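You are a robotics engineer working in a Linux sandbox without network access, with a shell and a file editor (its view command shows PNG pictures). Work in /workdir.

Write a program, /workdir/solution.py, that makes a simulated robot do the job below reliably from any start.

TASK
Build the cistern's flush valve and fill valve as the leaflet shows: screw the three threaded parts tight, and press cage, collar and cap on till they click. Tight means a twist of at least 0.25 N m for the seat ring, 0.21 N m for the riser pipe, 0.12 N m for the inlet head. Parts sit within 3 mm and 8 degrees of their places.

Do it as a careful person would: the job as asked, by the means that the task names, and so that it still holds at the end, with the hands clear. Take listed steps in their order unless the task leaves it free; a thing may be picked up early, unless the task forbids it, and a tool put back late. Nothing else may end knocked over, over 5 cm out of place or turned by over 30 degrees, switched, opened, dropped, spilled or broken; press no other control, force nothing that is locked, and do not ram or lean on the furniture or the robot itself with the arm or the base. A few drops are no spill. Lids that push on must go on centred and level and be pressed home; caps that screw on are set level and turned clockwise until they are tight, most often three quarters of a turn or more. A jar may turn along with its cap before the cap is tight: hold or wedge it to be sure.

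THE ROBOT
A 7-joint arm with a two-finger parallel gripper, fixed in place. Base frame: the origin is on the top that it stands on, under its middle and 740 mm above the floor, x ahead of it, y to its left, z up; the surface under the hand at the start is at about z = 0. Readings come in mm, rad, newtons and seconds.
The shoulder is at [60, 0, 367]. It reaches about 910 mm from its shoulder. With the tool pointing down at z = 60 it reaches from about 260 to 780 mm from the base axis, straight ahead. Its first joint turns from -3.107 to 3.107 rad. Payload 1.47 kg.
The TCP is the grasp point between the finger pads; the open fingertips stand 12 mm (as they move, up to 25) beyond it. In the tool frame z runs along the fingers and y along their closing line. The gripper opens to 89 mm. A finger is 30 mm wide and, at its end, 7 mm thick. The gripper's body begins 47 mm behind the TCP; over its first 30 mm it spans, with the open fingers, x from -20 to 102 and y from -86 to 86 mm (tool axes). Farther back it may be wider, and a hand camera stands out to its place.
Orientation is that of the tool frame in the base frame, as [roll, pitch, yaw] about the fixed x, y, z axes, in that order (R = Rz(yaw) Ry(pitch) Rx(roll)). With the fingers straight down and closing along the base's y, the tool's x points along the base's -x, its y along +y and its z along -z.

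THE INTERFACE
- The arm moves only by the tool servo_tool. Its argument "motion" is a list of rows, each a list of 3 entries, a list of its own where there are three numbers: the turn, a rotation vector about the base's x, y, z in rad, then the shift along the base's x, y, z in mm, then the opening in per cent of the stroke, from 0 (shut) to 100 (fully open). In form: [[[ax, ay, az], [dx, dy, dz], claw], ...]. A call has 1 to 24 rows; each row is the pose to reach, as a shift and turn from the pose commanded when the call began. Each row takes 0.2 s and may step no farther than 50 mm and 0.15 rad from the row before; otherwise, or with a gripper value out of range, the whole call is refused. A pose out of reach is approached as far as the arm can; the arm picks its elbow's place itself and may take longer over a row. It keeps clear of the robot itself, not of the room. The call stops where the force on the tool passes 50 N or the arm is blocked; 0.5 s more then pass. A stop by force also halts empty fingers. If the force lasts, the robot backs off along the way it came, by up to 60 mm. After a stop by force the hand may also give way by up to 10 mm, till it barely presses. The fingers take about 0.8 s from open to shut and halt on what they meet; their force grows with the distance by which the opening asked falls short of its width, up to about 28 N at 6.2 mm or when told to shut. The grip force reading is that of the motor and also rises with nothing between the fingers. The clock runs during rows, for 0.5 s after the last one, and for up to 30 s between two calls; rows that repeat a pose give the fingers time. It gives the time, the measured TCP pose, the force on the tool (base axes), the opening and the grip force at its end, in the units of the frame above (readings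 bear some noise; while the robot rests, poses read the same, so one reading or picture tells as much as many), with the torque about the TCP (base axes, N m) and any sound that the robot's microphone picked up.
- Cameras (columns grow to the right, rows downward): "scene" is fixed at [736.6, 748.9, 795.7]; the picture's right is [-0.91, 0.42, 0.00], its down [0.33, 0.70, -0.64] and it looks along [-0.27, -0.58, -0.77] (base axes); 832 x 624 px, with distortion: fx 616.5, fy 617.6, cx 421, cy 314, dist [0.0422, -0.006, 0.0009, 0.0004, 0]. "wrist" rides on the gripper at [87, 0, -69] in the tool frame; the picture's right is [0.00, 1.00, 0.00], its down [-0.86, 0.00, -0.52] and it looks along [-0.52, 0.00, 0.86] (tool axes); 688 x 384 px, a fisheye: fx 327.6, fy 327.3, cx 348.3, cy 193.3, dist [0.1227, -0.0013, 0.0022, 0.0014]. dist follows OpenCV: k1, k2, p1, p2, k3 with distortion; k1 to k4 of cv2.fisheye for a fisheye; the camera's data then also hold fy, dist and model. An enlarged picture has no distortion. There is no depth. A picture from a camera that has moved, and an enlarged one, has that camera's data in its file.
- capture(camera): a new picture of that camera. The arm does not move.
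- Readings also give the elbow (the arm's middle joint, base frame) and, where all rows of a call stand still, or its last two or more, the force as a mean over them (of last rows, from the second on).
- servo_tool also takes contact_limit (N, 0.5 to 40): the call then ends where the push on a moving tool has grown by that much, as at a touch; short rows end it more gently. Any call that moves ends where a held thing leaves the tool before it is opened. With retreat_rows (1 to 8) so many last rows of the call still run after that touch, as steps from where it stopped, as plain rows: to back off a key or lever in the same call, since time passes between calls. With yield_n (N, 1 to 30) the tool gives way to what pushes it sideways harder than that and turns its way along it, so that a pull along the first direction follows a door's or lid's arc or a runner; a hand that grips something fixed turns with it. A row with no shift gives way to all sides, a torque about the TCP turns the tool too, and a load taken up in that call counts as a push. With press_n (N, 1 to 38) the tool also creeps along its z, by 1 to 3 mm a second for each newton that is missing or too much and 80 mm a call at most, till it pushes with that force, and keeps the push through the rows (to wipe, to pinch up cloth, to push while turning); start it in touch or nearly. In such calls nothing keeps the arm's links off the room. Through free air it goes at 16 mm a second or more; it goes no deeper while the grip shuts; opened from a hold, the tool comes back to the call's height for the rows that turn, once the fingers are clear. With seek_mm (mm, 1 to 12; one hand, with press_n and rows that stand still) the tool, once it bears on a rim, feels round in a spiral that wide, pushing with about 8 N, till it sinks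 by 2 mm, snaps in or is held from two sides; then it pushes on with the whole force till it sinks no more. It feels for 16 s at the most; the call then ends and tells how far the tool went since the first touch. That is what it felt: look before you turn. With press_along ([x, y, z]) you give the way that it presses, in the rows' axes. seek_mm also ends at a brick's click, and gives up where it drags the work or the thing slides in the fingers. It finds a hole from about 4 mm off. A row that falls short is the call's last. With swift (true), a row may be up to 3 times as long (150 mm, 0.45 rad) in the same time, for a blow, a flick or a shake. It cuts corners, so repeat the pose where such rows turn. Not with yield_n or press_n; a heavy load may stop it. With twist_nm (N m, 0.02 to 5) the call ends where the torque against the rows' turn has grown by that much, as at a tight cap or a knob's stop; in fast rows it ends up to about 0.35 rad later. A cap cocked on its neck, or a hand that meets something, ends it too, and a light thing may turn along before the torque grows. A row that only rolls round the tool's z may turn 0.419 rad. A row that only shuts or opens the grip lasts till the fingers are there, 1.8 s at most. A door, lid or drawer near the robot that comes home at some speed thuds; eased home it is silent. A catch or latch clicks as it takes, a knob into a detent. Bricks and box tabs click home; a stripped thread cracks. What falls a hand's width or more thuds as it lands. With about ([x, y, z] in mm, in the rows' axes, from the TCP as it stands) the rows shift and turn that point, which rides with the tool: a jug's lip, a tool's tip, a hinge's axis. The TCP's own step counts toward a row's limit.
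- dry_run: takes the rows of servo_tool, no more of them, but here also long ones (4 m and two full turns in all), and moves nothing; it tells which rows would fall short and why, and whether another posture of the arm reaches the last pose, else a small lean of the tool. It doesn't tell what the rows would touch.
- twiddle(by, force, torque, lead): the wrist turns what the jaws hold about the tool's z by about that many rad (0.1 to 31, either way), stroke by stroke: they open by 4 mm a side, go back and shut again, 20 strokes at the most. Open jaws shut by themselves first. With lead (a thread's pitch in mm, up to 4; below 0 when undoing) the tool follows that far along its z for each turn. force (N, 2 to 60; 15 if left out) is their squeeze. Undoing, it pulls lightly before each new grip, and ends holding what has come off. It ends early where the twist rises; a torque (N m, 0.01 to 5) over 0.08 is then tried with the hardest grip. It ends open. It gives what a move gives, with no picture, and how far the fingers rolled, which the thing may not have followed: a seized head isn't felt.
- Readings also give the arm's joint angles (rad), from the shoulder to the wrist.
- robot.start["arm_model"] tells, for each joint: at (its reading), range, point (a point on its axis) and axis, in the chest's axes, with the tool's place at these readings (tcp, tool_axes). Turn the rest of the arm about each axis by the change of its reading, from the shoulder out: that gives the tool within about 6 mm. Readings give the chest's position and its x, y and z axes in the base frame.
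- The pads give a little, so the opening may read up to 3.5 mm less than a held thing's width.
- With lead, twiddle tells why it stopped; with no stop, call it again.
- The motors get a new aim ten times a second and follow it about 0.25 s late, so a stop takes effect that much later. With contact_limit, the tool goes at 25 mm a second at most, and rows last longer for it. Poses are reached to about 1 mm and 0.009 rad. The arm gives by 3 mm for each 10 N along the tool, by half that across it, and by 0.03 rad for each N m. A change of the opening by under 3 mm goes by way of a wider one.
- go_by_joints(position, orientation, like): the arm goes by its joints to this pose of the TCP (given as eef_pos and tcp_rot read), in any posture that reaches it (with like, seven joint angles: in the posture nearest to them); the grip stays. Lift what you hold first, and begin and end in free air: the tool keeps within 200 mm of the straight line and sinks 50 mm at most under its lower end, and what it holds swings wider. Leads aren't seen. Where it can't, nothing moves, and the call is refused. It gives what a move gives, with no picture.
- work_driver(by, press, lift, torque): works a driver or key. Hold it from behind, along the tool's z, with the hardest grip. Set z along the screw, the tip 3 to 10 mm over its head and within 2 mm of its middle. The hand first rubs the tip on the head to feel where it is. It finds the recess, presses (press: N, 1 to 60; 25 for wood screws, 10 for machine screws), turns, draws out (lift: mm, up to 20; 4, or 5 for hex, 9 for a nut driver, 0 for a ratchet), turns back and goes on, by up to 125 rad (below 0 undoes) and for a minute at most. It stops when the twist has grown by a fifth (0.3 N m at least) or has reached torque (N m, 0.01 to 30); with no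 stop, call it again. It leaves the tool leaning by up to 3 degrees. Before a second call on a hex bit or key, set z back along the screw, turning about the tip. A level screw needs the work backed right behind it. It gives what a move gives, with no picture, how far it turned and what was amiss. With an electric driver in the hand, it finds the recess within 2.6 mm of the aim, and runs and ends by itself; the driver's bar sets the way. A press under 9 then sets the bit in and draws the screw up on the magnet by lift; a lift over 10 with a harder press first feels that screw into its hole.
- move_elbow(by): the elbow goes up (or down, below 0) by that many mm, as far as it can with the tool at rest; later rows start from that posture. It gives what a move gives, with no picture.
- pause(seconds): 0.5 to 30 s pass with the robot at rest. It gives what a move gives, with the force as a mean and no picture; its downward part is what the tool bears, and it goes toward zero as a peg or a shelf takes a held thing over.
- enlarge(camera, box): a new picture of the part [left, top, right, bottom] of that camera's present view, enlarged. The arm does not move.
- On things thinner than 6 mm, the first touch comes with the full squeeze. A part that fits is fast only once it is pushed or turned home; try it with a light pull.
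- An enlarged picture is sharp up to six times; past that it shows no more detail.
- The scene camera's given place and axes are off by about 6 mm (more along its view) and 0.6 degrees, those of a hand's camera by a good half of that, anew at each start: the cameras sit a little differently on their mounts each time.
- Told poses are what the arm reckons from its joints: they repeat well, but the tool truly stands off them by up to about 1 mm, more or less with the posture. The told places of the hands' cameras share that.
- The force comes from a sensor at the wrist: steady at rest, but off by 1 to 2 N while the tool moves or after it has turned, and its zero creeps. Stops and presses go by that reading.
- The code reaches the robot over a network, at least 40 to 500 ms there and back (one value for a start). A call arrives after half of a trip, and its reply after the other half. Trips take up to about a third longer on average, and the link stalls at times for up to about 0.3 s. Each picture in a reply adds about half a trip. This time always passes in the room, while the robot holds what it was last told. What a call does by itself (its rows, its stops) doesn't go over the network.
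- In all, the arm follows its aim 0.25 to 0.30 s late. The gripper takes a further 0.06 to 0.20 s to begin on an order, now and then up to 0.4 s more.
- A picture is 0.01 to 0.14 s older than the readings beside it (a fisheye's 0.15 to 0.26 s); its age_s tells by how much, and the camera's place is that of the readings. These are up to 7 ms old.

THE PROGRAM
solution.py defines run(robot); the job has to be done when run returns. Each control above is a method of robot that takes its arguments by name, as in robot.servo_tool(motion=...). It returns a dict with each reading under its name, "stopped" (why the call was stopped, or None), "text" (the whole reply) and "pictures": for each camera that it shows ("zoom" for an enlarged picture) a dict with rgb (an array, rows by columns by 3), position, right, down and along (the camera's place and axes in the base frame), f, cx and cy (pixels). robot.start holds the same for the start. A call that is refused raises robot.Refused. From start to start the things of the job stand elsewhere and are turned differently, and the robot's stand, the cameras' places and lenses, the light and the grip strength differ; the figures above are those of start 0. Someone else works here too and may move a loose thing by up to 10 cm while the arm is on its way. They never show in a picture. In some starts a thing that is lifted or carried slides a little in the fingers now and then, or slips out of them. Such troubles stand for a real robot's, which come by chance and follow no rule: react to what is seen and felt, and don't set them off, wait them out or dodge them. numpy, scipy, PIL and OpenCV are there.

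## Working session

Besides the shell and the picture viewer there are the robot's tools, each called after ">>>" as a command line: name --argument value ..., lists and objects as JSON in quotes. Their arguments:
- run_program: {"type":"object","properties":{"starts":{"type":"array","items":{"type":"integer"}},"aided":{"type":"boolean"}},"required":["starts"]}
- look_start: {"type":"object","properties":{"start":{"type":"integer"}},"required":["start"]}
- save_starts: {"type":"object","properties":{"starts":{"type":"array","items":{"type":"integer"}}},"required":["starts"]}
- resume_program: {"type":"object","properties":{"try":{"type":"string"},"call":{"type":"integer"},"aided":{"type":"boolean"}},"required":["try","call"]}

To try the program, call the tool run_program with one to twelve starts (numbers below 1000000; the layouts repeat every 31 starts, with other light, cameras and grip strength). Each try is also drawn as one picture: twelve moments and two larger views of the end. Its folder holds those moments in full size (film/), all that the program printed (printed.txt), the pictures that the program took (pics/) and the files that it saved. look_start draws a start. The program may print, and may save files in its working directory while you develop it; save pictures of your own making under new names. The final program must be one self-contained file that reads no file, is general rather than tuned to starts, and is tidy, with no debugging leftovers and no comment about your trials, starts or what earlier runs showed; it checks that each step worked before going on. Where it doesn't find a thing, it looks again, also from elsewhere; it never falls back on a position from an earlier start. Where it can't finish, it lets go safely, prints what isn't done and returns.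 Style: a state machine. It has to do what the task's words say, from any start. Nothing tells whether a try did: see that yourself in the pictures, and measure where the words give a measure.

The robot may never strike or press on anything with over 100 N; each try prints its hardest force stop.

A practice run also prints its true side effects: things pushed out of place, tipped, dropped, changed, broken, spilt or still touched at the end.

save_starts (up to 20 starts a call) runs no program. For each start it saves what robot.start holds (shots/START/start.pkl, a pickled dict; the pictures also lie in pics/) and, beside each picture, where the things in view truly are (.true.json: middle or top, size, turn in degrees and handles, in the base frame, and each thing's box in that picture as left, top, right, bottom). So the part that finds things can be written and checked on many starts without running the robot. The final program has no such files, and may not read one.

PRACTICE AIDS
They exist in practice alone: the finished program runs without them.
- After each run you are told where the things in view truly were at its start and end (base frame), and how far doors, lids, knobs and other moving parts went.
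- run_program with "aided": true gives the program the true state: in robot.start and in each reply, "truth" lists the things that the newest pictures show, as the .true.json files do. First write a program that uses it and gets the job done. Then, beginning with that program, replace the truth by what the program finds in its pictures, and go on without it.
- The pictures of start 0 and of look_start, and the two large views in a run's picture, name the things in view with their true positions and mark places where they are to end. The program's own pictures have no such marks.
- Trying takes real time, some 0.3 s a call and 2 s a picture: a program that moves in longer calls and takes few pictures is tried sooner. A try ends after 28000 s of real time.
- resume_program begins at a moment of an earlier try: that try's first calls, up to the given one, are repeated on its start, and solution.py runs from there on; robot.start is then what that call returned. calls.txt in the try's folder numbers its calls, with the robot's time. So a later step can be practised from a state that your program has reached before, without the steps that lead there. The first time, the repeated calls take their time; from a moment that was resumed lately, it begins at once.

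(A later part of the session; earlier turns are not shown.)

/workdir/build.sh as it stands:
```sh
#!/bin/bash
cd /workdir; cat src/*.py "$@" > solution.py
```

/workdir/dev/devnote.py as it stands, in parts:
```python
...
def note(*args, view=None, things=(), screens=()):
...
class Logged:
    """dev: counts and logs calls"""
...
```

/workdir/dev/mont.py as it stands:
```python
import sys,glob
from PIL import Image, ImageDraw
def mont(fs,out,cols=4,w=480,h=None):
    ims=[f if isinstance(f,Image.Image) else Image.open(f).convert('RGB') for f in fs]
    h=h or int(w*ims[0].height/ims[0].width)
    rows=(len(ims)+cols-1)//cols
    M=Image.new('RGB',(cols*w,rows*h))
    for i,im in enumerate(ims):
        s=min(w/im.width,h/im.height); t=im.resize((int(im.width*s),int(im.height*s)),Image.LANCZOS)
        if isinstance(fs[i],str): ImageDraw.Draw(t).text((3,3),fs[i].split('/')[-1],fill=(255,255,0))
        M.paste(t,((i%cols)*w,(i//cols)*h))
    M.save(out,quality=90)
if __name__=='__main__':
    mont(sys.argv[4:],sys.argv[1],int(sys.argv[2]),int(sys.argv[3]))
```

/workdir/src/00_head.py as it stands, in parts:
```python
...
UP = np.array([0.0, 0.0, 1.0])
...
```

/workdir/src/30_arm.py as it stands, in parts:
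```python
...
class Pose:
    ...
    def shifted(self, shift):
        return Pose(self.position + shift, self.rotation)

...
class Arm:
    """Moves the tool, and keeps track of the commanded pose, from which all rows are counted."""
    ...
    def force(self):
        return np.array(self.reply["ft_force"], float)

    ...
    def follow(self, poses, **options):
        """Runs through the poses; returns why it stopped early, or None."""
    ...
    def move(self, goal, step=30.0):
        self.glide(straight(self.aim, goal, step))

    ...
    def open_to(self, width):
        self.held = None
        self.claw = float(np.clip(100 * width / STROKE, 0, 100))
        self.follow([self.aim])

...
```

>>> resume_program --try "010_start30" --call 209 --aided true

```text
start 30: the program crashed; ended at 869 s after 170 calls; force stops 0; side effects: none; picture: runs/016_start30/film.png
truly, at the start (base frame, mm): outlet gasket middle [558.0, -406.0, 4.0], turned 97.0 degrees; flush seal middle [505.0, -109.0, 4.0], turned -149.0 degrees; overflow tube middle [188.0, -142.0, 75.0], turned -8.0 degrees; flush float middle [679.0, -306.0, 13.0], turned -130.0 degrees; inlet washer middle [381.0, -131.0, 4.0], turned -106.0 degrees; fill float middle [118.0, -205.0, 22.0], turned -91.0 degrees; inlet filter middle [292.0, -436.0, 15.0], turned -34.0 degrees; diaphragm middle [-177.0, -441.0, 8.0], turned -121.0 degrees; seat ring middle [286.0, -160.0, 14.0], turned 150.0 degrees; guide cage middle [605.0, -75.0, 47.0], turned 26.0 degrees; overflow collar middle [471.0, -233.0, 14.0], turned -104.0 degrees; riser pipe middle [-24.0, -343.0, 81.0], turned -165.0 degrees; inlet head middle [207.0, -389.0, 19.0], turned 159.0 degrees; head cap middle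 [48.0, -472.0, 11.0], turned 173.0 degrees; leaflet middle [322.0, -620.0, 133.0], turned 176.0 degrees; peg block middle [-24.0, -343.0, 20.0], turned -165.0 degrees
truly, at the end (base frame, mm): outlet gasket middle [355.0, -281.0, 34.0], turned 93.0 degrees; overflow tube middle [355.0, -280.0, 128.0], turned -4.0 degrees; flush float middle [356.0, -280.0, 116.0], turned -150.0 degrees; inlet washer middle [241.0, -280.0, 34.0], turned -140.0 degrees; fill float middle [240.0, -279.0, 116.0], turned -77.0 degrees; diaphragm middle [240.0, -281.0, 194.0], turned -61.0 degrees; seat ring middle [355.0, -280.0, 52.0], turned 141.0 degrees; guide cage middle [355.0, -280.0, 102.0], turned -9.0 degrees; overflow collar middle [355.0, -280.0, 207.0], turned -118.0 degrees; riser pipe middle [240.0, -280.0, 105.0], turned 4.0 degrees; inlet head middle [240.0, -280.0, 176.0], turned -85.0 degrees; head cap middle [48.0, -472.0, 11.0], turned 173.0 degrees; leaflet middle [322.0, -620.0, 133.0], turned 176.0 degrees
9.00, 207.00), -118.00, 0, (193.00, 221.00))) 
 857.6 press 8 371 0.55 eef_pos: [357.6, -281.3, 245.9] | tcp_rot: [3.135, -0.003, -0.759] | ft_force: [-0.2, 0.1, 0.3] | wrist_torque: [0.0, -0.02, 0.0] | opening: 26.5 | grasp_force: 0.1 | stopped in row 5: the force on the tool changed by as much as was asked; the commanded pose now lies on the row's line, as far along as the tool got (((355.00, -279.00, 207.00), -118.00, 0, (193.00, 221.00))) 
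 860.3 press 15 373 0.55 eef_pos: [358.1, -281.8, 245.9] | tcp_rot: [3.136, -0.007, -0.759] | ft_force: [-0.1, 0.1, 1.6] | wrist_torque: [0.05, -0.01, 0.0] | opening: 26.5 | grasp_force: 0.0 | stopped in row 6: the force on the tool changed by as much as was asked; the commanded pose now lies on the row's line, as far along as the tool got (((355.00, -279.00, 207.00), -118.00, 0, (193.00, 221.00))) 
 863.4 press 22 375 0.85 eef_pos: [360.0, -283.4, 246.2] | tcp_rot: [3.138, -0.013, -0.761] | ft_force: [-0.7, 0.7, 3.7] | wrist_torque: [-0.01, 0.04, 0.01] | opening: 21.6 | grasp_force: 0.0 | stopped in row 8: the force on the tool changed by as much as was asked; the commanded pose now lies on the row's line, as far along as the tool got (((355.00, -279.00, 207.00), -118.00, 0, (193.00, 221.00))) 
 866.4 press 30 377 0.55 eef_pos: [363.9, -287.3, 245.9] | tcp_rot: [3.136, -0.023, -0.761] | ft_force: [-2.6, 2.3, 25.8] | wrist_torque: [0.24, 0.28, -0.01] | opening: 27.5 | grasp_force: 3.3 (((358.00, -283.00, 207.00), -118.00, 2, (192.00, 222.00))) 
Traceback (most recent call last):
  File "solution.py", line 1315, in run
    J.verify(step, rest)
    ~~~~~~~~^^^^^^^^^^^^
  File "solution.py", line 1226, in verify
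    arm.rise(step.part.height - step.band[0] + 30)
    ~~~~~~~~^^^^^^^^^^^^^^^^^^^^^^^^^^^^^^^^^^^^^^
  File "solution.py", line 664, in rise
    self.move(self.aim.shifted(by * UP), step)
    ~~~~~~~~~^^^^^^^^^^^^^^^^^^^^^^^^^^^^^^^^^
  File "solution.py", line 661, in move
    self.glide(straight(self.aim, goal, step))
    ~~~~~~~~~~^^^^^^^^^^^^^^^^^^^^^^^^^^^^^^^^
  File "solution.py", line 658, in glide
    raise Setback(f"a free move ended early ({stopped})")
<run_path>.Setback: a free move ended early (stopped in row 3: the held thing left the tool; the commanded pose is now the measured one)
```

```bash
cd /workdir && cat runs/016_start30/printed.txt | sed 's/mean force/mf/; s/wrist_torque/T/; s/grasp_force/gf/; s/the commanded pose now lies on the row.s line[^|(]*//; s/tcp_rot[^|]*|//; s/the force on the tool changed by as much as was asked/TOUCH/'
```

```text
 576.5 (17.90, -164.20, 612.00) (-2.13, 0.56, 1.47, 2.18, 2.46, -1.02, -2.15) 
 587.8 (10.10, 77.00, 649.90) (-0.99, -0.49, -0.00, 2.39, -0.00, 1.25, 0.27) eef_pos: [240.8, -280.1, 367.1] |  ft_force: [0.1, 0.0, 0.1] | T: [-0.01, 0.01, -0.01] | opening: 28.9 | gf: 0.1 
 587.8 ===== flush float 213 
 594.2 inspect flush float ([679.77 -305.89 14.46], [0.002 -0.001 1.000], 0.95, [0.77 0.11 1.46])  <n001>
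 599.9 gripped 128.34 False 39.70 22.40 [-0.100 0.000 0.000] 
 601.5 gaps [53 55 51 44 41 45 51 56 63 70 70 69 61 55 51] 
 607.4 in hand [0.24 -0.2 25.93] [0.002 0.001 -1.000] [0.011 -0.202 -0.411] [0.001 0.001 0.000] 0.93  <n002>
 607.4 guide [356.37 -280.87 203.91] [0.002 -0.002 1.000] [0.529 -0.616 0.909] 0.80  <n003>
 611.6 above [-0.51 0.1 2.76] 
 619.2 lowered 16.50 False [0.94 -0.52 20.77] [-0.100 0.100 0.100] (-0.02, -0.02, 0.00)  
 619.2 call 228 (((355.00, -280.00, 134.00), -147.00, 0, (121.00, 147.00))) 
 621.2 eef_pos: [356.7, -280.7, 161.9] |  ft_force: [-0.2, -0.1, -0.2] | mf: [-0.2, 0.06, -0.12] | T: [0.0, -0.03, 0.0] | opening: 52.9 | gf: 0.0 (((356.00, -280.00, 116.00), -150.00, 0, (103.00, 129.00))) 
 624.6 verify [0.74 -0.36 2.1] [0.003 -0.003 1.000] (0.94, 0.94, 0.94, 0.64)  <n004>
 624.6 ===== inlet head 234 
 631.2 inspect inlet head ([207.91 -389.1 20.06], [0.000 -0.003 1.000], 0.87, [0.91 -0.1 1.56])  <n005>
 637.8 gripped 24.64 False 37.50 22.70 [0.100 -0.300 0.200] 
 639.5 gaps [72 72 67 59 53 52 55 63 70 67 59 57 61 71 68] 
 646.6 in hand [0.4 1.04 12.31] [0.012 0.002 -1.000] [0.19 1.04 0.06] [0.004 0.002 0.000] 0.81  <n006>
 646.6 guide [240.95 -280.32 172.97] [-0.005 0.000 1.000] [0.395 -0.206 0.973] 0.84  <n007>
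 651.1 above [-0.21 -0.04 11.23] 
 653.7 lowered -1.00 True [1.01 -0.29 9.7] [0.400 0.100 0.400] (0.01, 0.03, 0.01)  
 653.7 call 248 (((240.00, -280.00, 182.00), -85.00, 0, (164.00, 201.00))) 
 657.5 stroke eef_pos: [239.8, -280.1, 195.1] |  ft_force: [-0.3, -0.4, 0.2] | T: [0.04, 0.0, -0.06] | opening: 37.3 | gf: 23.1 (((240.00, -280.00, 181.00), 71.00, 0, (163.00, 200.00))) 
 667.7 stroke eef_pos: [240.3, -279.8, 194.2] |  ft_force: [-0.3, -0.2, 0.1] | T: [-0.02, -0.04, -0.03] | opening: 38.1 | gf: 23.2 (((240.00, -280.00, 180.00), -158.00, 0, (162.00, 199.00))) 
 678.4 stroke eef_pos: [240.1, -280.0, 193.1] |  ft_force: [-0.1, -0.5, 0.4] | T: [0.03, 0.01, -0.03] | opening: 37.5 | gf: 22.6 (((240.00, -280.00, 179.00), -28.00, 0, (160.00, 197.00))) 
 688.7 stroke eef_pos: [239.9, -280.1, 191.8] |  ft_force: [-0.1, 0.0, -0.2] | T: [0.01, -0.03, -0.05] | opening: 37.3 | gf: 23.0 (((240.00, -280.00, 178.00), 103.00, 0, (159.00, 196.00))) 
 698.2 stroke eef_pos: [240.1, -280.1, 190.3] |  ft_force: [-0.9, -1.4, -0.3] | T: [0.01, -0.02, -0.13] | opening: 37.5 | gf: 23.4 | stopped in row 13: the torque grew by the amount asked; the commanded pose is now the measured one (((240.00, -280.00, 177.00), -70.00, 0, (158.00, 195.00))) 
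 704.7 stroke eef_pos: [240.2, -280.0, 190.1] |  ft_force: [0.5, 0.2, -0.2] | T: [-0.03, 0.05, -0.18] | opening: 38.1 | gf: 22.7 | stopped in row 3: the torque grew by the amount asked; the commanded pose is now the measured one (((240.00, -280.00, 177.00), -79.00, 0, (158.00, 195.00))) 
 711.3 stroke eef_pos: [240.1, -280.2, 190.1] |  ft_force: [0.3, 0.1, 0.0] | T: [-0.02, 0.02, -0.21] | opening: 37.5 | gf: 23.0 | stopped in row 3: the torque grew by the amount asked; the commanded pose is now the measured one (((240.00, -280.00, 176.00), -84.00, 0, (158.00, 195.00))) 
 717.6 stroke eef_pos: [240.2, -280.1, 190.1] |  ft_force: [0.7, 0.3, 0.0] | T: [0.01, 0.0, -0.14] | opening: 37.3 | gf: 22.5 | stopped in row 3: the torque grew by the amount asked; the commanded pose is now the measured one (((240.00, -280.00, 176.00), -85.00, 0, (158.00, 195.00))) 
 719.6 eef_pos: [240.2, -280.1, 190.0] |  ft_force: [-0.1, 0.3, -0.1] | mf: [0.15, 0.13, -0.05] | T: [-0.04, -0.01, 0.0] | opening: 50.5 | gf: 0.0 (((240.00, -280.00, 176.00), -85.00, 0, (158.00, 195.00))) 
 723.2 verify [-0.13 -0.32 3.84] [-0.004 -0.006 1.000] (0.37, 0.43, 0.87, 0.87)  <n008>
 723.2 ===== guide cage 291 
 731.4 inspect guide cage ([606.35 -75.38 47.99], [0.000 -0.001 1.000], 0.77, [1.35 -0.38 1.49])  <n009>
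 737.5 gripped 130.73 False 55.60 23.30 [-0.100 0.100 0.200] 
 739.0 gaps [47 54 43 33 30 34 44 55 63 70 69 70 61 54 42] 
 744.2 in hand [-0.51 -0.73 52.93] [0.003 0.002 -1.000] [-0.239 -0.732 -0.284] [-0.002 0.002 -0.000] 0.71  <n010>
 744.2 guide [356.13 -280.69 204.08] [0.001 -0.000 1.000] [0.29 -0.44 1.08] 0.82  <n011>
 748.3 above [0.31 0.25 2.2] 
 761.0 lowered 2.00 False [0.1 -0.19 1.77] [-0.800 -0.400 -0.700] (0.11, 0.19, 0.01)  
 761.0 call 307 (((355.00, -280.00, 103.00), -9.00, 0, (56.00, 149.00))) 
 762.8 eef_pos: [355.7, -281.0, 157.6] |  ft_force: [0.1, 0.1, 0.1] | mf: [-0.33, 0.08, -0.07] | T: [-0.01, 0.02, 0.0] | opening: 68.9 | gf: 0.0 (((355.00, -280.00, 103.00), -10.00, 0, (56.00, 149.00))) 
 768.6 press 3 313 0.18 eef_pos: [355.7, -280.4, 173.6] |  ft_force: [-0.1, 0.0, 0.6] | T: [0.01, -0.03, 0.01] | opening: 33.5 | gf: 0.1 | stopped in row 9: TOUCH; (((355.00, -280.00, 103.00), -10.00, 0, (56.00, 149.00))) 
 770.7 press 8 315 0.18 eef_pos: [356.1, -280.6, 173.6] |  ft_force: [0.1, 0.1, 0.6] | T: [-0.02, 0.0, 0.0] | opening: 33.5 | gf: 0.0 | stopped in row 4: TOUCH; (((355.00, -280.00, 103.00), -10.00, 0, (56.00, 149.00))) 
 773.3 press 15 317 0.48 eef_pos: [356.6, -281.1, 173.9] |  ft_force: [0.0, 0.1, 0.8] | T: [-0.01, 0.0, -0.01] | opening: 33.5 | gf: 0.1 | stopped in row 6: TOUCH; (((355.00, -280.00, 103.00), -10.00, 0, (56.00, 149.00))) 
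 776.1 press 22 319 0.58 eef_pos: [356.7, -281.1, 174.0] |  ft_force: [-0.3, -0.2, 1.9] | T: [0.01, 0.02, -0.02] | opening: 33.5 | gf: 0.1 | stopped in row 7: TOUCH; (((355.00, -280.00, 103.00), -10.00, 0, (56.00, 149.00))) 
 779.4 press 30 321 0.58 eef_pos: [357.0, -281.0, 174.0] |  ft_force: [-0.4, 0.2, 2.9] | T: [0.1, -0.06, 0.03] | opening: 33.5 | gf: 0.1 | stopped in row 8: TOUCH; (((355.00, -280.00, 103.00), -10.00, 0, (56.00, 149.00))) 
 782.7 verify [-0.29 -0.28 1.6] [0.002 0.002 1.000] (0.49, 0.77, 0.77, 0.77)  <n012>
 782.7 ===== diaphragm 325 
 791.3 inspect diaphragm ([-176.09 -440.89 9.35], [-0.002 -0.000 1.000], 0.95, [0.91 0.11 1.35])  <n013>
 796.5 gripped 87.54 False 11.90 22.80 [0.000 0.000 0.300] 
 798.1 gaps [84 81 80 79 80 81 79 79 81 83 86 86 85 82 80] 
 805.0 in hand [1.16 -0.33 23.91] [0.006 -0.001 -1.000] [0.721 -0.334 0.365] [0.006 -0.001 0.000] 0.80  <n014>
 805.0 guide [240.08 -280.74 196.69] [-0.003 -0.005 1.000] [-0.224 -0.101 -0.151] 0.88  <n015>
 809.4 above [-0.25 0.06 4.01] 
 811.1 lowered 3.00 False [-0.2 -0.7 3.46] [0.000 0.100 -0.300] (-0.01, 0.00, 0.00)  
 811.1 call 339 (((240.00, -281.00, 198.00), -61.00, 1, (190.00, 206.00))) 
 813.1 eef_pos: [240.5, -280.0, 223.2] |  ft_force: [-0.2, 0.1, -0.1] | mf: [-0.11, 0.12, -0.05] | T: [-0.02, -0.04, 0.0] | opening: 23.5 | gf: 0.0 (((240.00, -281.00, 194.00), -61.00, 0, (186.00, 202.00))) 
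 816.2 verify [-0.038 -0.897 -0.143] [-0.000 -0.002 1.000] (0.93, 0.93, 0.59, 0.42)  <n016>
 816.2 ===== overflow collar 345 
 823.5 inspect overflow collar ([472.26 -233.3 14.91], [0.003 -0.001 1.000], 0.81, [1.26 -0.3 0.91])  <n017>
 829.5 gripped 24.91 False 40.00 22.70 [-0.200 0.000 0.200] 
 831.0 gaps [76 72 69 69 71 69 69 72 77 84 91 83 76 71 69] 
 835.9 in hand [0.06 -0.12 22.8] [0.004 0.005 -1.000] [0.028 -0.125 -0.184] [0.003 0.005 0.000] 0.74  <n018>
 835.9 guide [356.68 -280.87 204.38] [0.000 0.001 1.000] [0.84 -0.62 1.38] 0.86  <n019>
 840.3 above [-0.54 0.04 2.81] 
 842.4 lowered -1.00 False [1.3 -1.19 1.3] [-0.9 1.3 4.7] (0.05, 0.14, 0.00)  
 842.4 call 359 (((356.00, -281.00, 207.00), -118.00, 0, (193.00, 221.00))) 
 844.9 [1.7 -1.59 1.4] eef_pos: [357.4, -281.6, 230.7] |  ft_force: [-0.5, 0.0, 0.9] | T: [0.01, -0.04, 0.0] | opening: 40.0 | gf: 22.7 | heard: pop | stopped in row 5: TOUCH; (((356.00, -281.00, 207.00), -118.00, 1, (193.00, 221.00))) 
 847.7 [1.35 -1.24 1.4] eef_pos: [357.0, -281.2, 230.7] |  ft_force: [0.4, 0.0, 0.5] | T: [-0.05, 0.0, 0.0] | opening: 40.0 | gf: 23.0 | stopped in row 7: TOUCH; (((356.00, -281.00, 207.00), -118.00, 1, (193.00, 221.00))) 
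 849.5 eef_pos: [356.8, -280.9, 230.5] |  ft_force: [0.0, 0.0, -0.4] | mf: [0.02, 0.15, -0.24] | T: [0.0, 0.0, 0.0] | opening: 52.4 | gf: 0.1 (((355.00, -279.00, 207.00), -118.00, 0, (193.00, 221.00))) 
 855.3 press 3 369 0.75 eef_pos: [356.5, -280.5, 246.1] |  ft_force: [0.2, 0.0, 0.8] | T: [0.01, 0.02, 0.0] | opening: 26.5 | gf: 0.0 | stopped in row 9: TOUCH; (((355.00, -279.00, 207.00), -118.00, 0, (193.00, 221.00))) 
 857.6 press 8 371 0.55 eef_pos: [357.6, -281.3, 245.9] |  ft_force: [-0.2, 0.1, 0.3] | T: [0.0, -0.02, 0.0] | opening: 26.5 | gf: 0.1 | stopped in row 5: TOUCH; (((355.00, -279.00, 207.00), -118.00, 0, (193.00, 221.00))) 
 860.3 press 15 373 0.55 eef_pos: [358.1, -281.8, 245.9] |  ft_force: [-0.1, 0.1, 1.6] | T: [0.05, -0.01, 0.0] | opening: 26.5 | gf: 0.0 | stopped in row 6: TOUCH; (((355.00, -279.00, 207.00), -118.00, 0, (193.00, 221.00))) 
 863.4 press 22 375 0.85 eef_pos: [360.0, -283.4, 246.2] |  ft_force: [-0.7, 0.7, 3.7] | T: [-0.01, 0.04, 0.01] | opening: 21.6 | gf: 0.0 | stopped in row 8: TOUCH; (((355.00, -279.00, 207.00), -118.00, 0, (193.00, 221.00))) 
 866.4 press 30 377 0.55 eef_pos: [363.9, -287.3, 245.9] |  ft_force: [-2.6, 2.3, 25.8] | T: [0.24, 0.28, -0.01] | opening: 27.5 | gf: 3.3 (((358.00, -283.00, 207.00), -118.00, 2, (192.00, 222.00))) 
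Traceback (most recent call last):
  File "solution.py", line 1315, in run
    J.verify(step, rest)
    ~~~~~~~~^^^^^^^^^^^^
  File "solution.py", line 1226, in verify
    arm.rise(step.part.height - step.band[0] + 30)
    ~~~~~~~~^^^^^^^^^^^^^^^^^^^^^^^^^^^^^^^^^^^^^^
  File "solution.py", line 664, in rise
    self.move(self.aim.shifted(by * UP), step)
    ~~~~~~~~~^^^^^^^^^^^^^^^^^^^^^^^^^^^^^^^^^
  File "solution.py", line 661, in move
    self.glide(straight(self.aim, goal, step))
    ~~~~~~~~~~^^^^^^^^^^^^^^^^^^^^^^^^^^^^^^^^
  File "solution.py", line 658, in glide
    raise Setback(f"a free move ended early ({stopped})")
<run_path>.Setback: a free move ended early (stopped in row 3: the held thing left the tool; the commanded pose is now the measured one)
```

```bash
cd /workdir && grep heard runs/016_start30/log.txt | sed 's/joint angles[^|]*|//; s/elbow[^|]*|//; s/joints allow[^|]*//'; echo; sed -n '/^303 /,/^321 /p' runs/016_start30/log.txt | sed 's/joint angles[^|]*|//; s/elbow[^|]*|//; s/joints allow[^|]*//' | grep servo | cut -c1-420;  python3 dev/mont.py v/m.jpg 3 520 runs/016_start30/n0{07,08,10,11,12,19}.jpg
```

```text
307 servo_tool {'contact_limit': 6, 'rows': 2, 'last': '([-0.000 0.001 -0.001], [0.01 -0.05 -5.93], 0.00)'} -> clock: 761.0 | eef_pos: [355.1, -280.7, 157.2] | tcp_rot: [3.141, -0.002, -1.801] | ft_force: [-0.8, -0.4, -0.7] | wrist_torque: [0.11, 0.19, 0.01] | opening: 55.6 | grasp_force: 22.8 |   | heard: snap
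359 servo_tool {'contact_limit': 6, 'rows': 6, 'last': '([0.001 0.000 -0.000], [0.09 -0.03 -15.53], 0.00)'} -> clock: 842.4 | eef_pos: [357.0, -281.2, 230.6] | tcp_rot: [3.134, -0.007, -0.756] | ft_force: [-0.9, 1.3, 4.7] | wrist_torque: [0.05, 0.14, 0.0] | opening: 40.0 | grasp_force: 22.1 |   | heard: snap
361 servo_tool {'contact_limit': 5, 'rows': 7, 'last': '([0.000 0.000 0.000], [0 0 -6], 0.00)'} -> clock: 844.9 | eef_pos: [357.4, -281.6, 230.7] | tcp_rot: [3.134, -0.007, -0.756] | ft_force: [-0.5, 0.0, 0.9] | wrist_torque: [0.01, -0.04, 0.0] | opening: 40.0 | grasp_force: 22.7 |   | heard: pop | stopped in row 5: the force on the tool changed by as much as was asked; the commanded pose now lies on the row's line, as far along as the tool got

303 servo_tool {'rows': 2, 'last': '([0.003 0.001 -0.000], [-4.94 -20.13 -6.26], 0.00)'} -> clock: 747.1 | eef_pos: [355.0, -281.3, 314.2] | tcp_rot: [-3.138, -0.002, -1.803] | ft_force: [0.0, -0.5, -0.2] | wrist_torque: [0.06, -0.01, -0.02] | opening: 55.6 | grasp_force: 22.8 |   
304 servo_tool {'rows': 2, 'last': '([0.000 0.001 -0.000], [0.07 0.07 -7.96], 0.00)'} -> clock: 748.3 | eef_pos: [355.2, -280.6, 305.7] | tcp_rot: [-3.138, -0.002, -1.801] | ft_force: [-0.2, 0.0, -0.4] | wrist_torque: [-0.01, -0.04, -0.01] | opening: 55.6 | grasp_force: 22.5 |   
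305 servo_tool {'contact_limit': 6, 'rows': 24, 'last': '([0.000 0.000 0.000], [0 0 -71.52], 0.00)'} -> clock: 754.0 | eef_pos: [355.1, -280.8, 234.7] | tcp_rot: [-3.138, -0.002, -1.801] | ft_force: [0.0, 0.2, -0.1] | wrist_torque: [-0.04, 0.01, 0.0] | opening: 55.6 | grasp_force: 23.1 |   
306 servo_tool {'contact_limit': 6, 'rows': 24, 'last': '([0.000 0.001 -0.001], [0.06 -0.01 -71.48], 0.00)'} -> clock: 759.7 | eef_pos: [355.4, -280.6, 163.2] | tcp_rot: [-3.14, -0.002, -1.801] | ft_force: [-0.6, -0.2, -0.5] | wrist_torque: [0.02, 0.09, 0.0] | opening: 55.6 | grasp_force: 22.9 |   
307 servo_tool {'contact_limit': 6, 'rows': 2, 'last': '([-0.000 0.001 -0.001], [0.01 -0.05 -5.93], 0.00)'} -> clock: 761.0 | eef_pos: [355.1, -280.7, 157.2] | tcp_rot: [3.141, -0.002, -1.801] | ft_force: [-0.8, -0.4, -0.7] | wrist_torque: [0.11, 0.19, 0.01] | opening: 55.6 | grasp_force: 22.8 |   | heard: snap
309 servo_tool {'rows': 1, 'last': '([0.000 0.000 0.000], [0.000 0.000 0.000], 76.58)'} -> clock: 762.8 | eef_pos: [355.7, -281.0, 157.6] | tcp_rot: [3.142, -0.002, -1.81] | ft_force: [0.1, 0.1, 0.1] | mean force: [-0.33, 0.08, -0.07] | wrist_torque: [-0.01, 0.02, 0.0] | opening: 68.9 | grasp_force: 0.0 |   
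311 servo_tool {'rows': 1, 'last': '([0.000 0.000 0.000], [0 0 29.98], 76.58)'} -> clock: 764.4 | eef_pos: [355.5, -280.0, 187.7] | tcp_rot: [3.142, -0.002, -1.81] | ft_force: [-0.2, 0.4, 0.0] | wrist_torque: [-0.06, -0.03, 0.0] | opening: 68.9 | grasp_force: 0.0 |   
312 servo_tool {'rows': 1, 'last': '([0.000 0.000 0.000], [0.000 0.000 0.000], 38.29)'} -> clock: 765.9 | eef_pos: [355.4, -280.5, 187.4] | tcp_rot: [3.142, -0.002, -1.81] | ft_force: [0.1, 0.0, 0.0] | mean force: [-0.01, 0.14, 0.05] | wrist_torque: [0.0, 0.01, 0.0] | opening: 33.5 | grasp_force: 0.0 |   
313 servo_tool {'contact_limit': 3, 'rows': 15, 'last': '([0.000 0.000 0.000], [0 0 -28.05], 38.29)'} -> clock: 768.6 | eef_pos: [355.7, -280.4, 173.6] | tcp_rot: [3.142, -0.002, -1.81] | ft_force: [-0.1, 0.0, 0.6] | wrist_torque: [0.01, -0.03, 0.01] | opening: 33.5 | grasp_force: 0.1 |   | stopped in row 9: the force on the tool changed by as much as was asked; the commanded pose now lies on the row's line, as far a
315 servo_tool {'contact_limit': 8, 'rows': 8, 'last': '([0.000 0.000 0.000], [0 0 -14.18], 38.29)'} -> clock: 770.7 | eef_pos: [356.1, -280.6, 173.6] | tcp_rot: [3.142, -0.002, -1.81] | ft_force: [0.1, 0.1, 0.6] | wrist_torque: [-0.02, 0.0, 0.0] | opening: 33.5 | grasp_force: 0.0 |   | stopped in row 4: the force on the tool changed by as much as was asked; the commanded pose now lies on the row's line, as far along
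317 servo_tool {'contact_limit': 15, 'rows': 8, 'last': '([0.000 0.000 0.000], [0 0 -14.18], 38.29)'} -> clock: 773.3 | eef_pos: [356.6, -281.1, 173.9] | tcp_rot: [3.142, -0.002, -1.81] | ft_force: [0.0, 0.1, 0.8] | wrist_torque: [-0.01, 0.0, -0.01] | opening: 33.5 | grasp_force: 0.1 |   | stopped in row 6: the force on the tool changed by as much as was asked; the commanded pose now lies on the row's line, as far al
319 servo_tool {'contact_limit': 22, 'rows': 8, 'last': '([0.000 0.000 0.000], [0 0 -14.48], 38.29)'} -> clock: 776.1 | eef_pos: [356.7, -281.1, 174.0] | tcp_rot: [3.138, 0.0, -1.81] | ft_force: [-0.3, -0.2, 1.9] | wrist_torque: [0.01, 0.02, -0.02] | opening: 33.5 | grasp_force: 0.1 |   | stopped in row 7: the force on the tool changed by as much as was asked; the commanded pose now lies on the row's line, as far alo
321 servo_tool {'contact_limit': 30, 'rows': 8, 'last': '([0.000 0.000 0.000], [0 0 -14.58], 38.29)'} -> clock: 779.4 | eef_pos: [357.0, -281.0, 174.0] | tcp_rot: [3.133, -0.002, -1.809] | ft_force: [-0.4, 0.2, 2.9] | wrist_torque: [0.1, -0.06, 0.03] | opening: 33.5 | grasp_force: 0.1 |   | stopped in row 8: the force on the tool changed by as much as was asked; the commanded pose now lies on the row's line, as far a
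```

View /workdir/v/m.jpg

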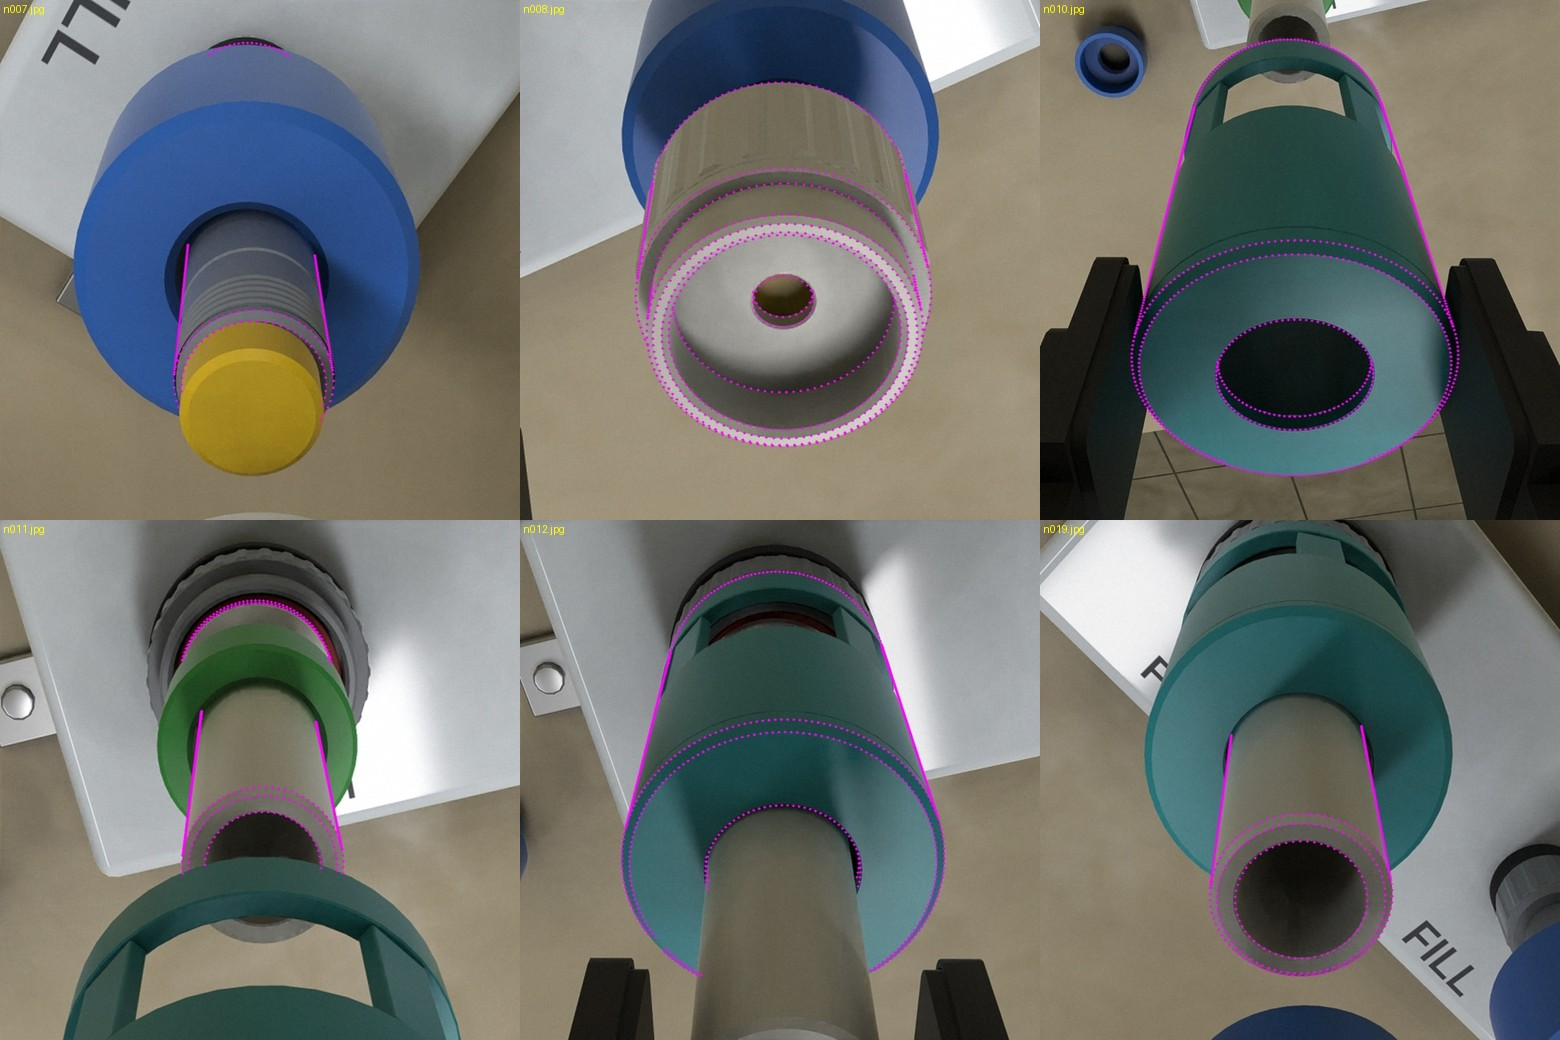

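```bash
cd /workdir
cat > dev/e9.py <<'E'
def run(robot):
    robot = Logged(robot, 0)
    arm = Arm(robot); _ARM.append(arm); arm.claw = 0
    name = 'guide cage' if arm.opening > 50 else 'overflow collar'
    def tr():
        t = [t for t in robot.capture(camera='scene')['truth'] if t['name'] == name][0]
        return t['centre'], t['tilt']
    def show(tag):
        r = arm.reply; note(tag, r['eef_pos'], r['ft_force'], r['wrist_torque'], bool(r['stopped']), [l for l in r['text'].splitlines() if 'heard' in l])
        return 'heard' in r['text']
    if name != 'guide cage': arm.move(arm.aim.shifted(-7 * UP), 2)
    for rep in range(2):
        for i in range(24):
            arm.follow([arm.aim.shifted(-0.6 * UP)])
            if show('down') or arm.force[2] > 9: break
        note(tr(), sorted(arm.reply.keys()), arm.reply.get('heard'))
        if rep == 0:
          for i in range(24):
            arm.follow([arm.aim.shifted((0.8 if name == 'guide cage' else -0.6) * UP)])
            if show('on') or abs(arm.force[2]) > 16: break
          note(tr())
          for i in range(5):
            arm.follow([arm.aim.shifted(2 * UP)]); show('up')
    arm.open_to(arm.opening + 10); show('open'); note(tr())
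E
./build.sh dev/devnote.py dev/e9.py; tail -3 runs/016_start30/calls.txt; head -3 runs/016_start30/calls.txt
```

```text
377 866.4 s servo_tool
378 866.8 s capture
379 868.5 s servo_tool
1 0.2 s capture
2 4.2 s enlarge
3 4.9 s enlarge
```

>>> resume_program --try "016_start30" --call 306 --aided true

```text
start 30: the program ran to its end; ended at 814 s after 52 calls; force stops 0; side effects: cv tube is still touched; picture: runs/017_start30/film.png
truly, at the start (base frame, mm): outlet gasket middle [558.0, -406.0, 4.0], turned 97.0 degrees; flush seal middle [505.0, -109.0, 4.0], turned -149.0 degrees; overflow tube middle [188.0, -142.0, 75.0], turned -8.0 degrees; flush float middle [679.0, -306.0, 13.0], turned -130.0 degrees; inlet washer middle [381.0, -131.0, 4.0], turned -106.0 degrees; fill float middle [118.0, -205.0, 22.0], turned -91.0 degrees; inlet filter middle [292.0, -436.0, 15.0], turned -34.0 degrees; diaphragm middle [-177.0, -441.0, 8.0], turned -121.0 degrees; seat ring middle [286.0, -160.0, 14.0], turned 150.0 degrees; guide cage middle [605.0, -75.0, 47.0], turned 26.0 degrees; overflow collar middle [471.0, -233.0, 14.0], turned -104.0 degrees; riser pipe middle [-24.0, -343.0, 81.0], turned -165.0 degrees; inlet head middle [207.0, -389.0, 19.0], turned 159.0 degrees; head cap middle [48.0, -472.0, 11.0], turned 173.0 degrees; leaflet middle [322.0, -620.0, 133.0], turned 176.0 degrees; peg block middle [-24.0, -343.0, 20.0], turned -165.0 degrees
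truly, at the end (base frame, mm): outlet gasket middle [355.0, -281.0, 34.0], turned 93.0 degrees; flush seal middle [355.0, -280.0, 59.0], turned -178.0 degrees; overflow tube middle [355.0, -280.0, 128.0], turned -4.0 degrees; inlet washer middle [241.0, -280.0, 34.0], turned -140.0 degrees; fill float middle [240.0, -279.0, 116.0], turned -77.0 degrees; diaphragm middle [-177.0, -441.0, 8.0], turned -121.0 degrees; seat ring middle [355.0, -280.0, 52.0], turned 141.0 degrees; guide cage middle [355.0, -280.0, 104.0], turned -10.0 degrees; overflow collar middle [471.0, -233.0, 14.0], turned -104.0 degrees; riser pipe middle [240.0, -280.0, 105.0], turned 4.0 degrees; inlet head middle [240.0, -280.0, 176.0], turned -85.0 degrees; head cap middle [48.0, -472.0, 11.0], turned 173.0 degrees; leaflet middle [322.0, -620.0, 133.0], turned 176.0 degrees; peg block middle [-23.0, -342.0, 20.0], turned -165.0 degrees
6.6 down (355.70, -280.90, 170.50) (-0.10, -0.30, -0.60) (0.04, -0.01, -0.01) False () 
 787.7 down (355.60, -281.20, 169.30) (-0.20, -0.30, -0.90) (0.04, -0.03, -0.01) False () 
 788.8 down (355.60, -281.10, 169.30) (0.00, -0.20, -0.80) (0.03, 0.00, 0.00) False () 
 789.8 down (355.60, -281.00, 168.30) (0.00, -0.30, -0.60) (0.04, 0.00, -0.01) False () 
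 790.9 down (355.60, -281.00, 168.40) (-0.10, -0.20, -0.60) (0.02, -0.01, 0.00) False () 
 792.0 down (355.60, -281.20, 167.00) (-0.10, -0.10, -0.50) (0.02, -0.01, 0.00) False () 
 793.1 down (355.60, -281.20, 167.10) (-0.10, -0.40, -0.40) (0.05, 0.00, 0.00) False () 
 794.1 down (355.50, -280.90, 165.60) (-0.10, -0.10, -0.50) (0.01, -0.02, 0.00) False () 
 795.2 down (355.60, -281.00, 165.80) (0.10, -0.10, -0.60) (0.01, 0.01, 0.00) False () 
 796.3 down (355.70, -281.10, 164.70) (-0.10, -0.20, -0.50) (0.03, -0.01, 0.00) False () 
 797.4 down (355.80, -281.20, 164.90) (0.10, -0.10, -0.40) (0.01, 0.03, -0.01) False () 
 798.4 down (355.40, -280.90, 163.70) (0.00, -0.10, -0.60) (0.01, -0.01, -0.01) False () 
 799.5 down (355.40, -280.90, 163.80) (-0.10, 0.00, -0.60) (-0.01, -0.01, 0.00) False () 
 800.6 down (355.30, -281.00, 162.40) (-0.10, 0.10, -0.80) (-0.02, -0.01, 0.00) False () 
 801.7 down (355.30, -281.00, 162.50) (0.00, 0.00, -0.50) (0.01, 0.00, 0.00) False () 
 802.7 down (355.60, -281.10, 161.30) (0.00, 0.00, -0.60) (0.00, 0.00, -0.01) False () 
 803.8 down (355.60, -281.10, 161.30) (-0.10, 0.10, -0.70) (-0.01, 0.00, 0.00) False () 
 804.9 down (355.50, -280.80, 160.10) (-0.20, -0.30, -0.50) (0.03, -0.02, 0.00) False () 
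 806.0 down (355.50, -280.70, 160.10) (0.00, -0.20, -0.60) (0.02, 0.01, 0.00) False () 
 807.0 down (355.40, -280.90, 158.70) (0.10, -0.10, -0.40) (0.01, 0.03, 0.00) False () 
 808.1 down (355.40, -280.80, 158.70) (0.10, 0.00, -0.40) (0.00, 0.03, -0.01) False () 
 809.2 down (355.50, -281.00, 158.20) (-0.30, 0.10, 1.20) (-0.02, 0.01, 0.00) False () 
 810.3 down (355.60, -281.10, 158.20) (-0.50, 0.00, 2.50) (0.02, 0.00, 0.00) False () 
 811.3 down (355.60, -281.20, 158.30) (-0.20, 0.10, 2.40) (0.01, 0.02, -0.01) False () 
 811.3 ((356.00, -280.00, 104.00), 0) (chest axes, chest position, clock, eef_pos, elbow, ft_force, grasp_force, joint angles, joints allow a turn about the tool's z of, opening, pictures, stopped, tcp_rot, text, truth, wrist_torque) None 
 813.1 open (355.40, -281.10, 156.20) (0.00, 0.20, 0.40) (-0.03, -0.01, 0.00) False () 
 813.1 ((355.00, -280.00, 104.00), 0)
```

>>> resume_program --try "016_start30" --call 358 --aided true

```text
start 30: the program ran to its end; ended at 890 s after 46 calls; force stops 0; side effects: none; picture: runs/018_start30/film.png
truly, at the start (base frame, mm): outlet gasket middle [558.0, -406.0, 4.0], turned 97.0 degrees; flush seal middle [505.0, -109.0, 4.0], turned -149.0 degrees; overflow tube middle [188.0, -142.0, 75.0], turned -8.0 degrees; flush float middle [679.0, -306.0, 13.0], turned -130.0 degrees; inlet washer middle [381.0, -131.0, 4.0], turned -106.0 degrees; fill float middle [118.0, -205.0, 22.0], turned -91.0 degrees; inlet filter middle [292.0, -436.0, 15.0], turned -34.0 degrees; diaphragm middle [-177.0, -441.0, 8.0], turned -121.0 degrees; seat ring middle [286.0, -160.0, 14.0], turned 150.0 degrees; guide cage middle [605.0, -75.0, 47.0], turned 26.0 degrees; overflow collar middle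 [471.0, -233.0, 14.0], turned -104.0 degrees; riser pipe middle [-24.0, -343.0, 81.0], turned -165.0 degrees; inlet head middle [207.0, -389.0, 19.0], turned 159.0 degrees; head cap middle [48.0, -472.0, 11.0], turned 173.0 degrees; leaflet middle [322.0, -620.0, 133.0], turned 176.0 degrees; peg block middle [-24.0, -343.0, 20.0], turned -165.0 degrees
truly, at the end (base frame, mm): outlet gasket middle [355.0, -281.0, 34.0], turned 93.0 degrees; overflow tube middle [356.0, -280.0, 128.0], turned -4.0 degrees; inlet washer middle [241.0, -280.0, 34.0], turned -140.0 degrees; fill float middle [240.0, -279.0, 116.0], turned -77.0 degrees; diaphragm middle [240.0, -281.0, 194.0], turned -61.0 degrees; seat ring middle [355.0, -280.0, 52.0], turned 141.0 degrees; guide cage middle [355.0, -280.0, 102.0], turned -9.0 degrees; overflow collar middle [356.0, -280.0, 207.0], turned -118.0 degrees; riser pipe middle [240.0, -280.0, 105.0], turned 4.0 degrees; inlet head middle [240.0, -280.0, 176.0], turned -85.0 degrees; head cap middle [48.0, -472.0, 11.0], turned 173.0 degrees; leaflet middle [322.0, -620.0, 133.0], turned 176.0 degrees; peg block middle [-23.0, -342.0, 20.0], turned -165.0 degrees
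81.00, 207.00), 0) 
 861.3 up (356.90, -281.20, 230.50) (-0.10, 0.00, 2.50) (-0.05, -0.01, -0.01) False () 
 862.4 up (356.30, -280.70, 231.00) (-0.10, 0.10, -0.60) (-0.02, -0.02, -0.01) False () 
 863.5 up (356.30, -280.80, 233.20) (0.10, 0.20, -0.70) (-0.04, 0.01, 0.00) False () 
 864.5 up (356.50, -280.50, 235.10) (0.10, 0.10, -0.60) (-0.01, 0.01, -0.01) False () 
 865.6 up (356.40, -280.70, 236.80) (0.40, -0.20, -0.80) (0.02, 0.06, -0.01) False () 
 866.7 down (356.30, -280.70, 236.70) (0.50, -0.10, -0.70) (0.00, 0.07, 0.00) False () 
 867.8 down (356.30, -280.60, 235.20) (0.10, -0.30, -0.50) (0.04, 0.03, 0.00) False () 
 868.8 down (356.30, -280.60, 235.40) (-0.10, -0.10, -0.70) (0.01, -0.01, 0.00) False () 
 869.9 down (356.30, -280.50, 234.10) (0.00, 0.00, -0.80) (0.00, 0.01, -0.01) False () 
 871.0 down (356.30, -280.60, 234.30) (0.10, -0.10, -0.60) (0.00, 0.02, -0.01) False () 
 872.1 down (356.40, -280.50, 232.90) (0.20, -0.30, -0.70) (0.04, 0.03, 0.00) False () 
 873.1 down (356.40, -280.50, 233.10) (0.30, -0.20, -0.70) (0.02, 0.04, 0.01) False () 
 874.2 down (356.60, -280.40, 231.60) (0.20, -0.20, -0.70) (0.02, 0.04, 0.00) False () 
 875.3 down (356.50, -280.40, 231.80) (0.00, -0.20, -0.80) (0.03, 0.01, 0.00) False () 
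 876.4 down (356.60, -280.60, 230.60) (-0.20, -0.20, -0.70) (0.02, -0.03, -0.01) False () 
 877.4 down (356.50, -280.50, 230.70) (-0.10, -0.10, -0.60) (0.01, -0.01, 0.00) False () 
 878.5 down (356.90, -280.70, 230.60) (-0.20, 0.10, 1.90) (0.04, 0.02, 0.00) False () 
 879.6 down (356.70, -280.60, 230.60) (0.30, 0.10, 2.40) (0.00, 0.02, -0.01) False () 
 880.7 down (356.90, -280.70, 230.60) (-0.10, 0.30, 4.60) (0.05, 0.07, -0.01) False () 
 881.7 down (356.90, -280.80, 230.60) (-0.20, 0.40, 4.60) (0.04, 0.06, -0.01) False () 
 882.8 down (357.00, -281.10, 230.50) (-0.60, 0.80, 6.80) (0.04, 0.08, 0.00) False () 
 883.9 down (357.00, -281.10, 230.50) (-0.70, 0.60, 6.70) (0.06, 0.07, 0.00) False () 
 885.0 down (357.10, -281.20, 230.50) (-0.70, 0.60, 7.60) (0.09, 0.05, -0.01) False () 
 886.0 down (357.30, -281.40, 230.50) (-0.90, 0.80, 9.60) (0.08, 0.08, 0.00) False () 
 886.0 ((357.00, -281.00, 207.00), 0) (chest axes, chest position, clock, eef_pos, elbow, ft_force, grasp_force, joint angles, joints allow a turn about the tool's z of, opening, pictures, stopped, tcp_rot, text, truth, wrist_torque) None 
 888.8 open (357.30, -281.50, 230.30) (0.20, -0.10, -0.20) (0.00, 0.04, -0.01) False () 
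 888.8 ((356.00, -280.00, 207.00), 0)
```

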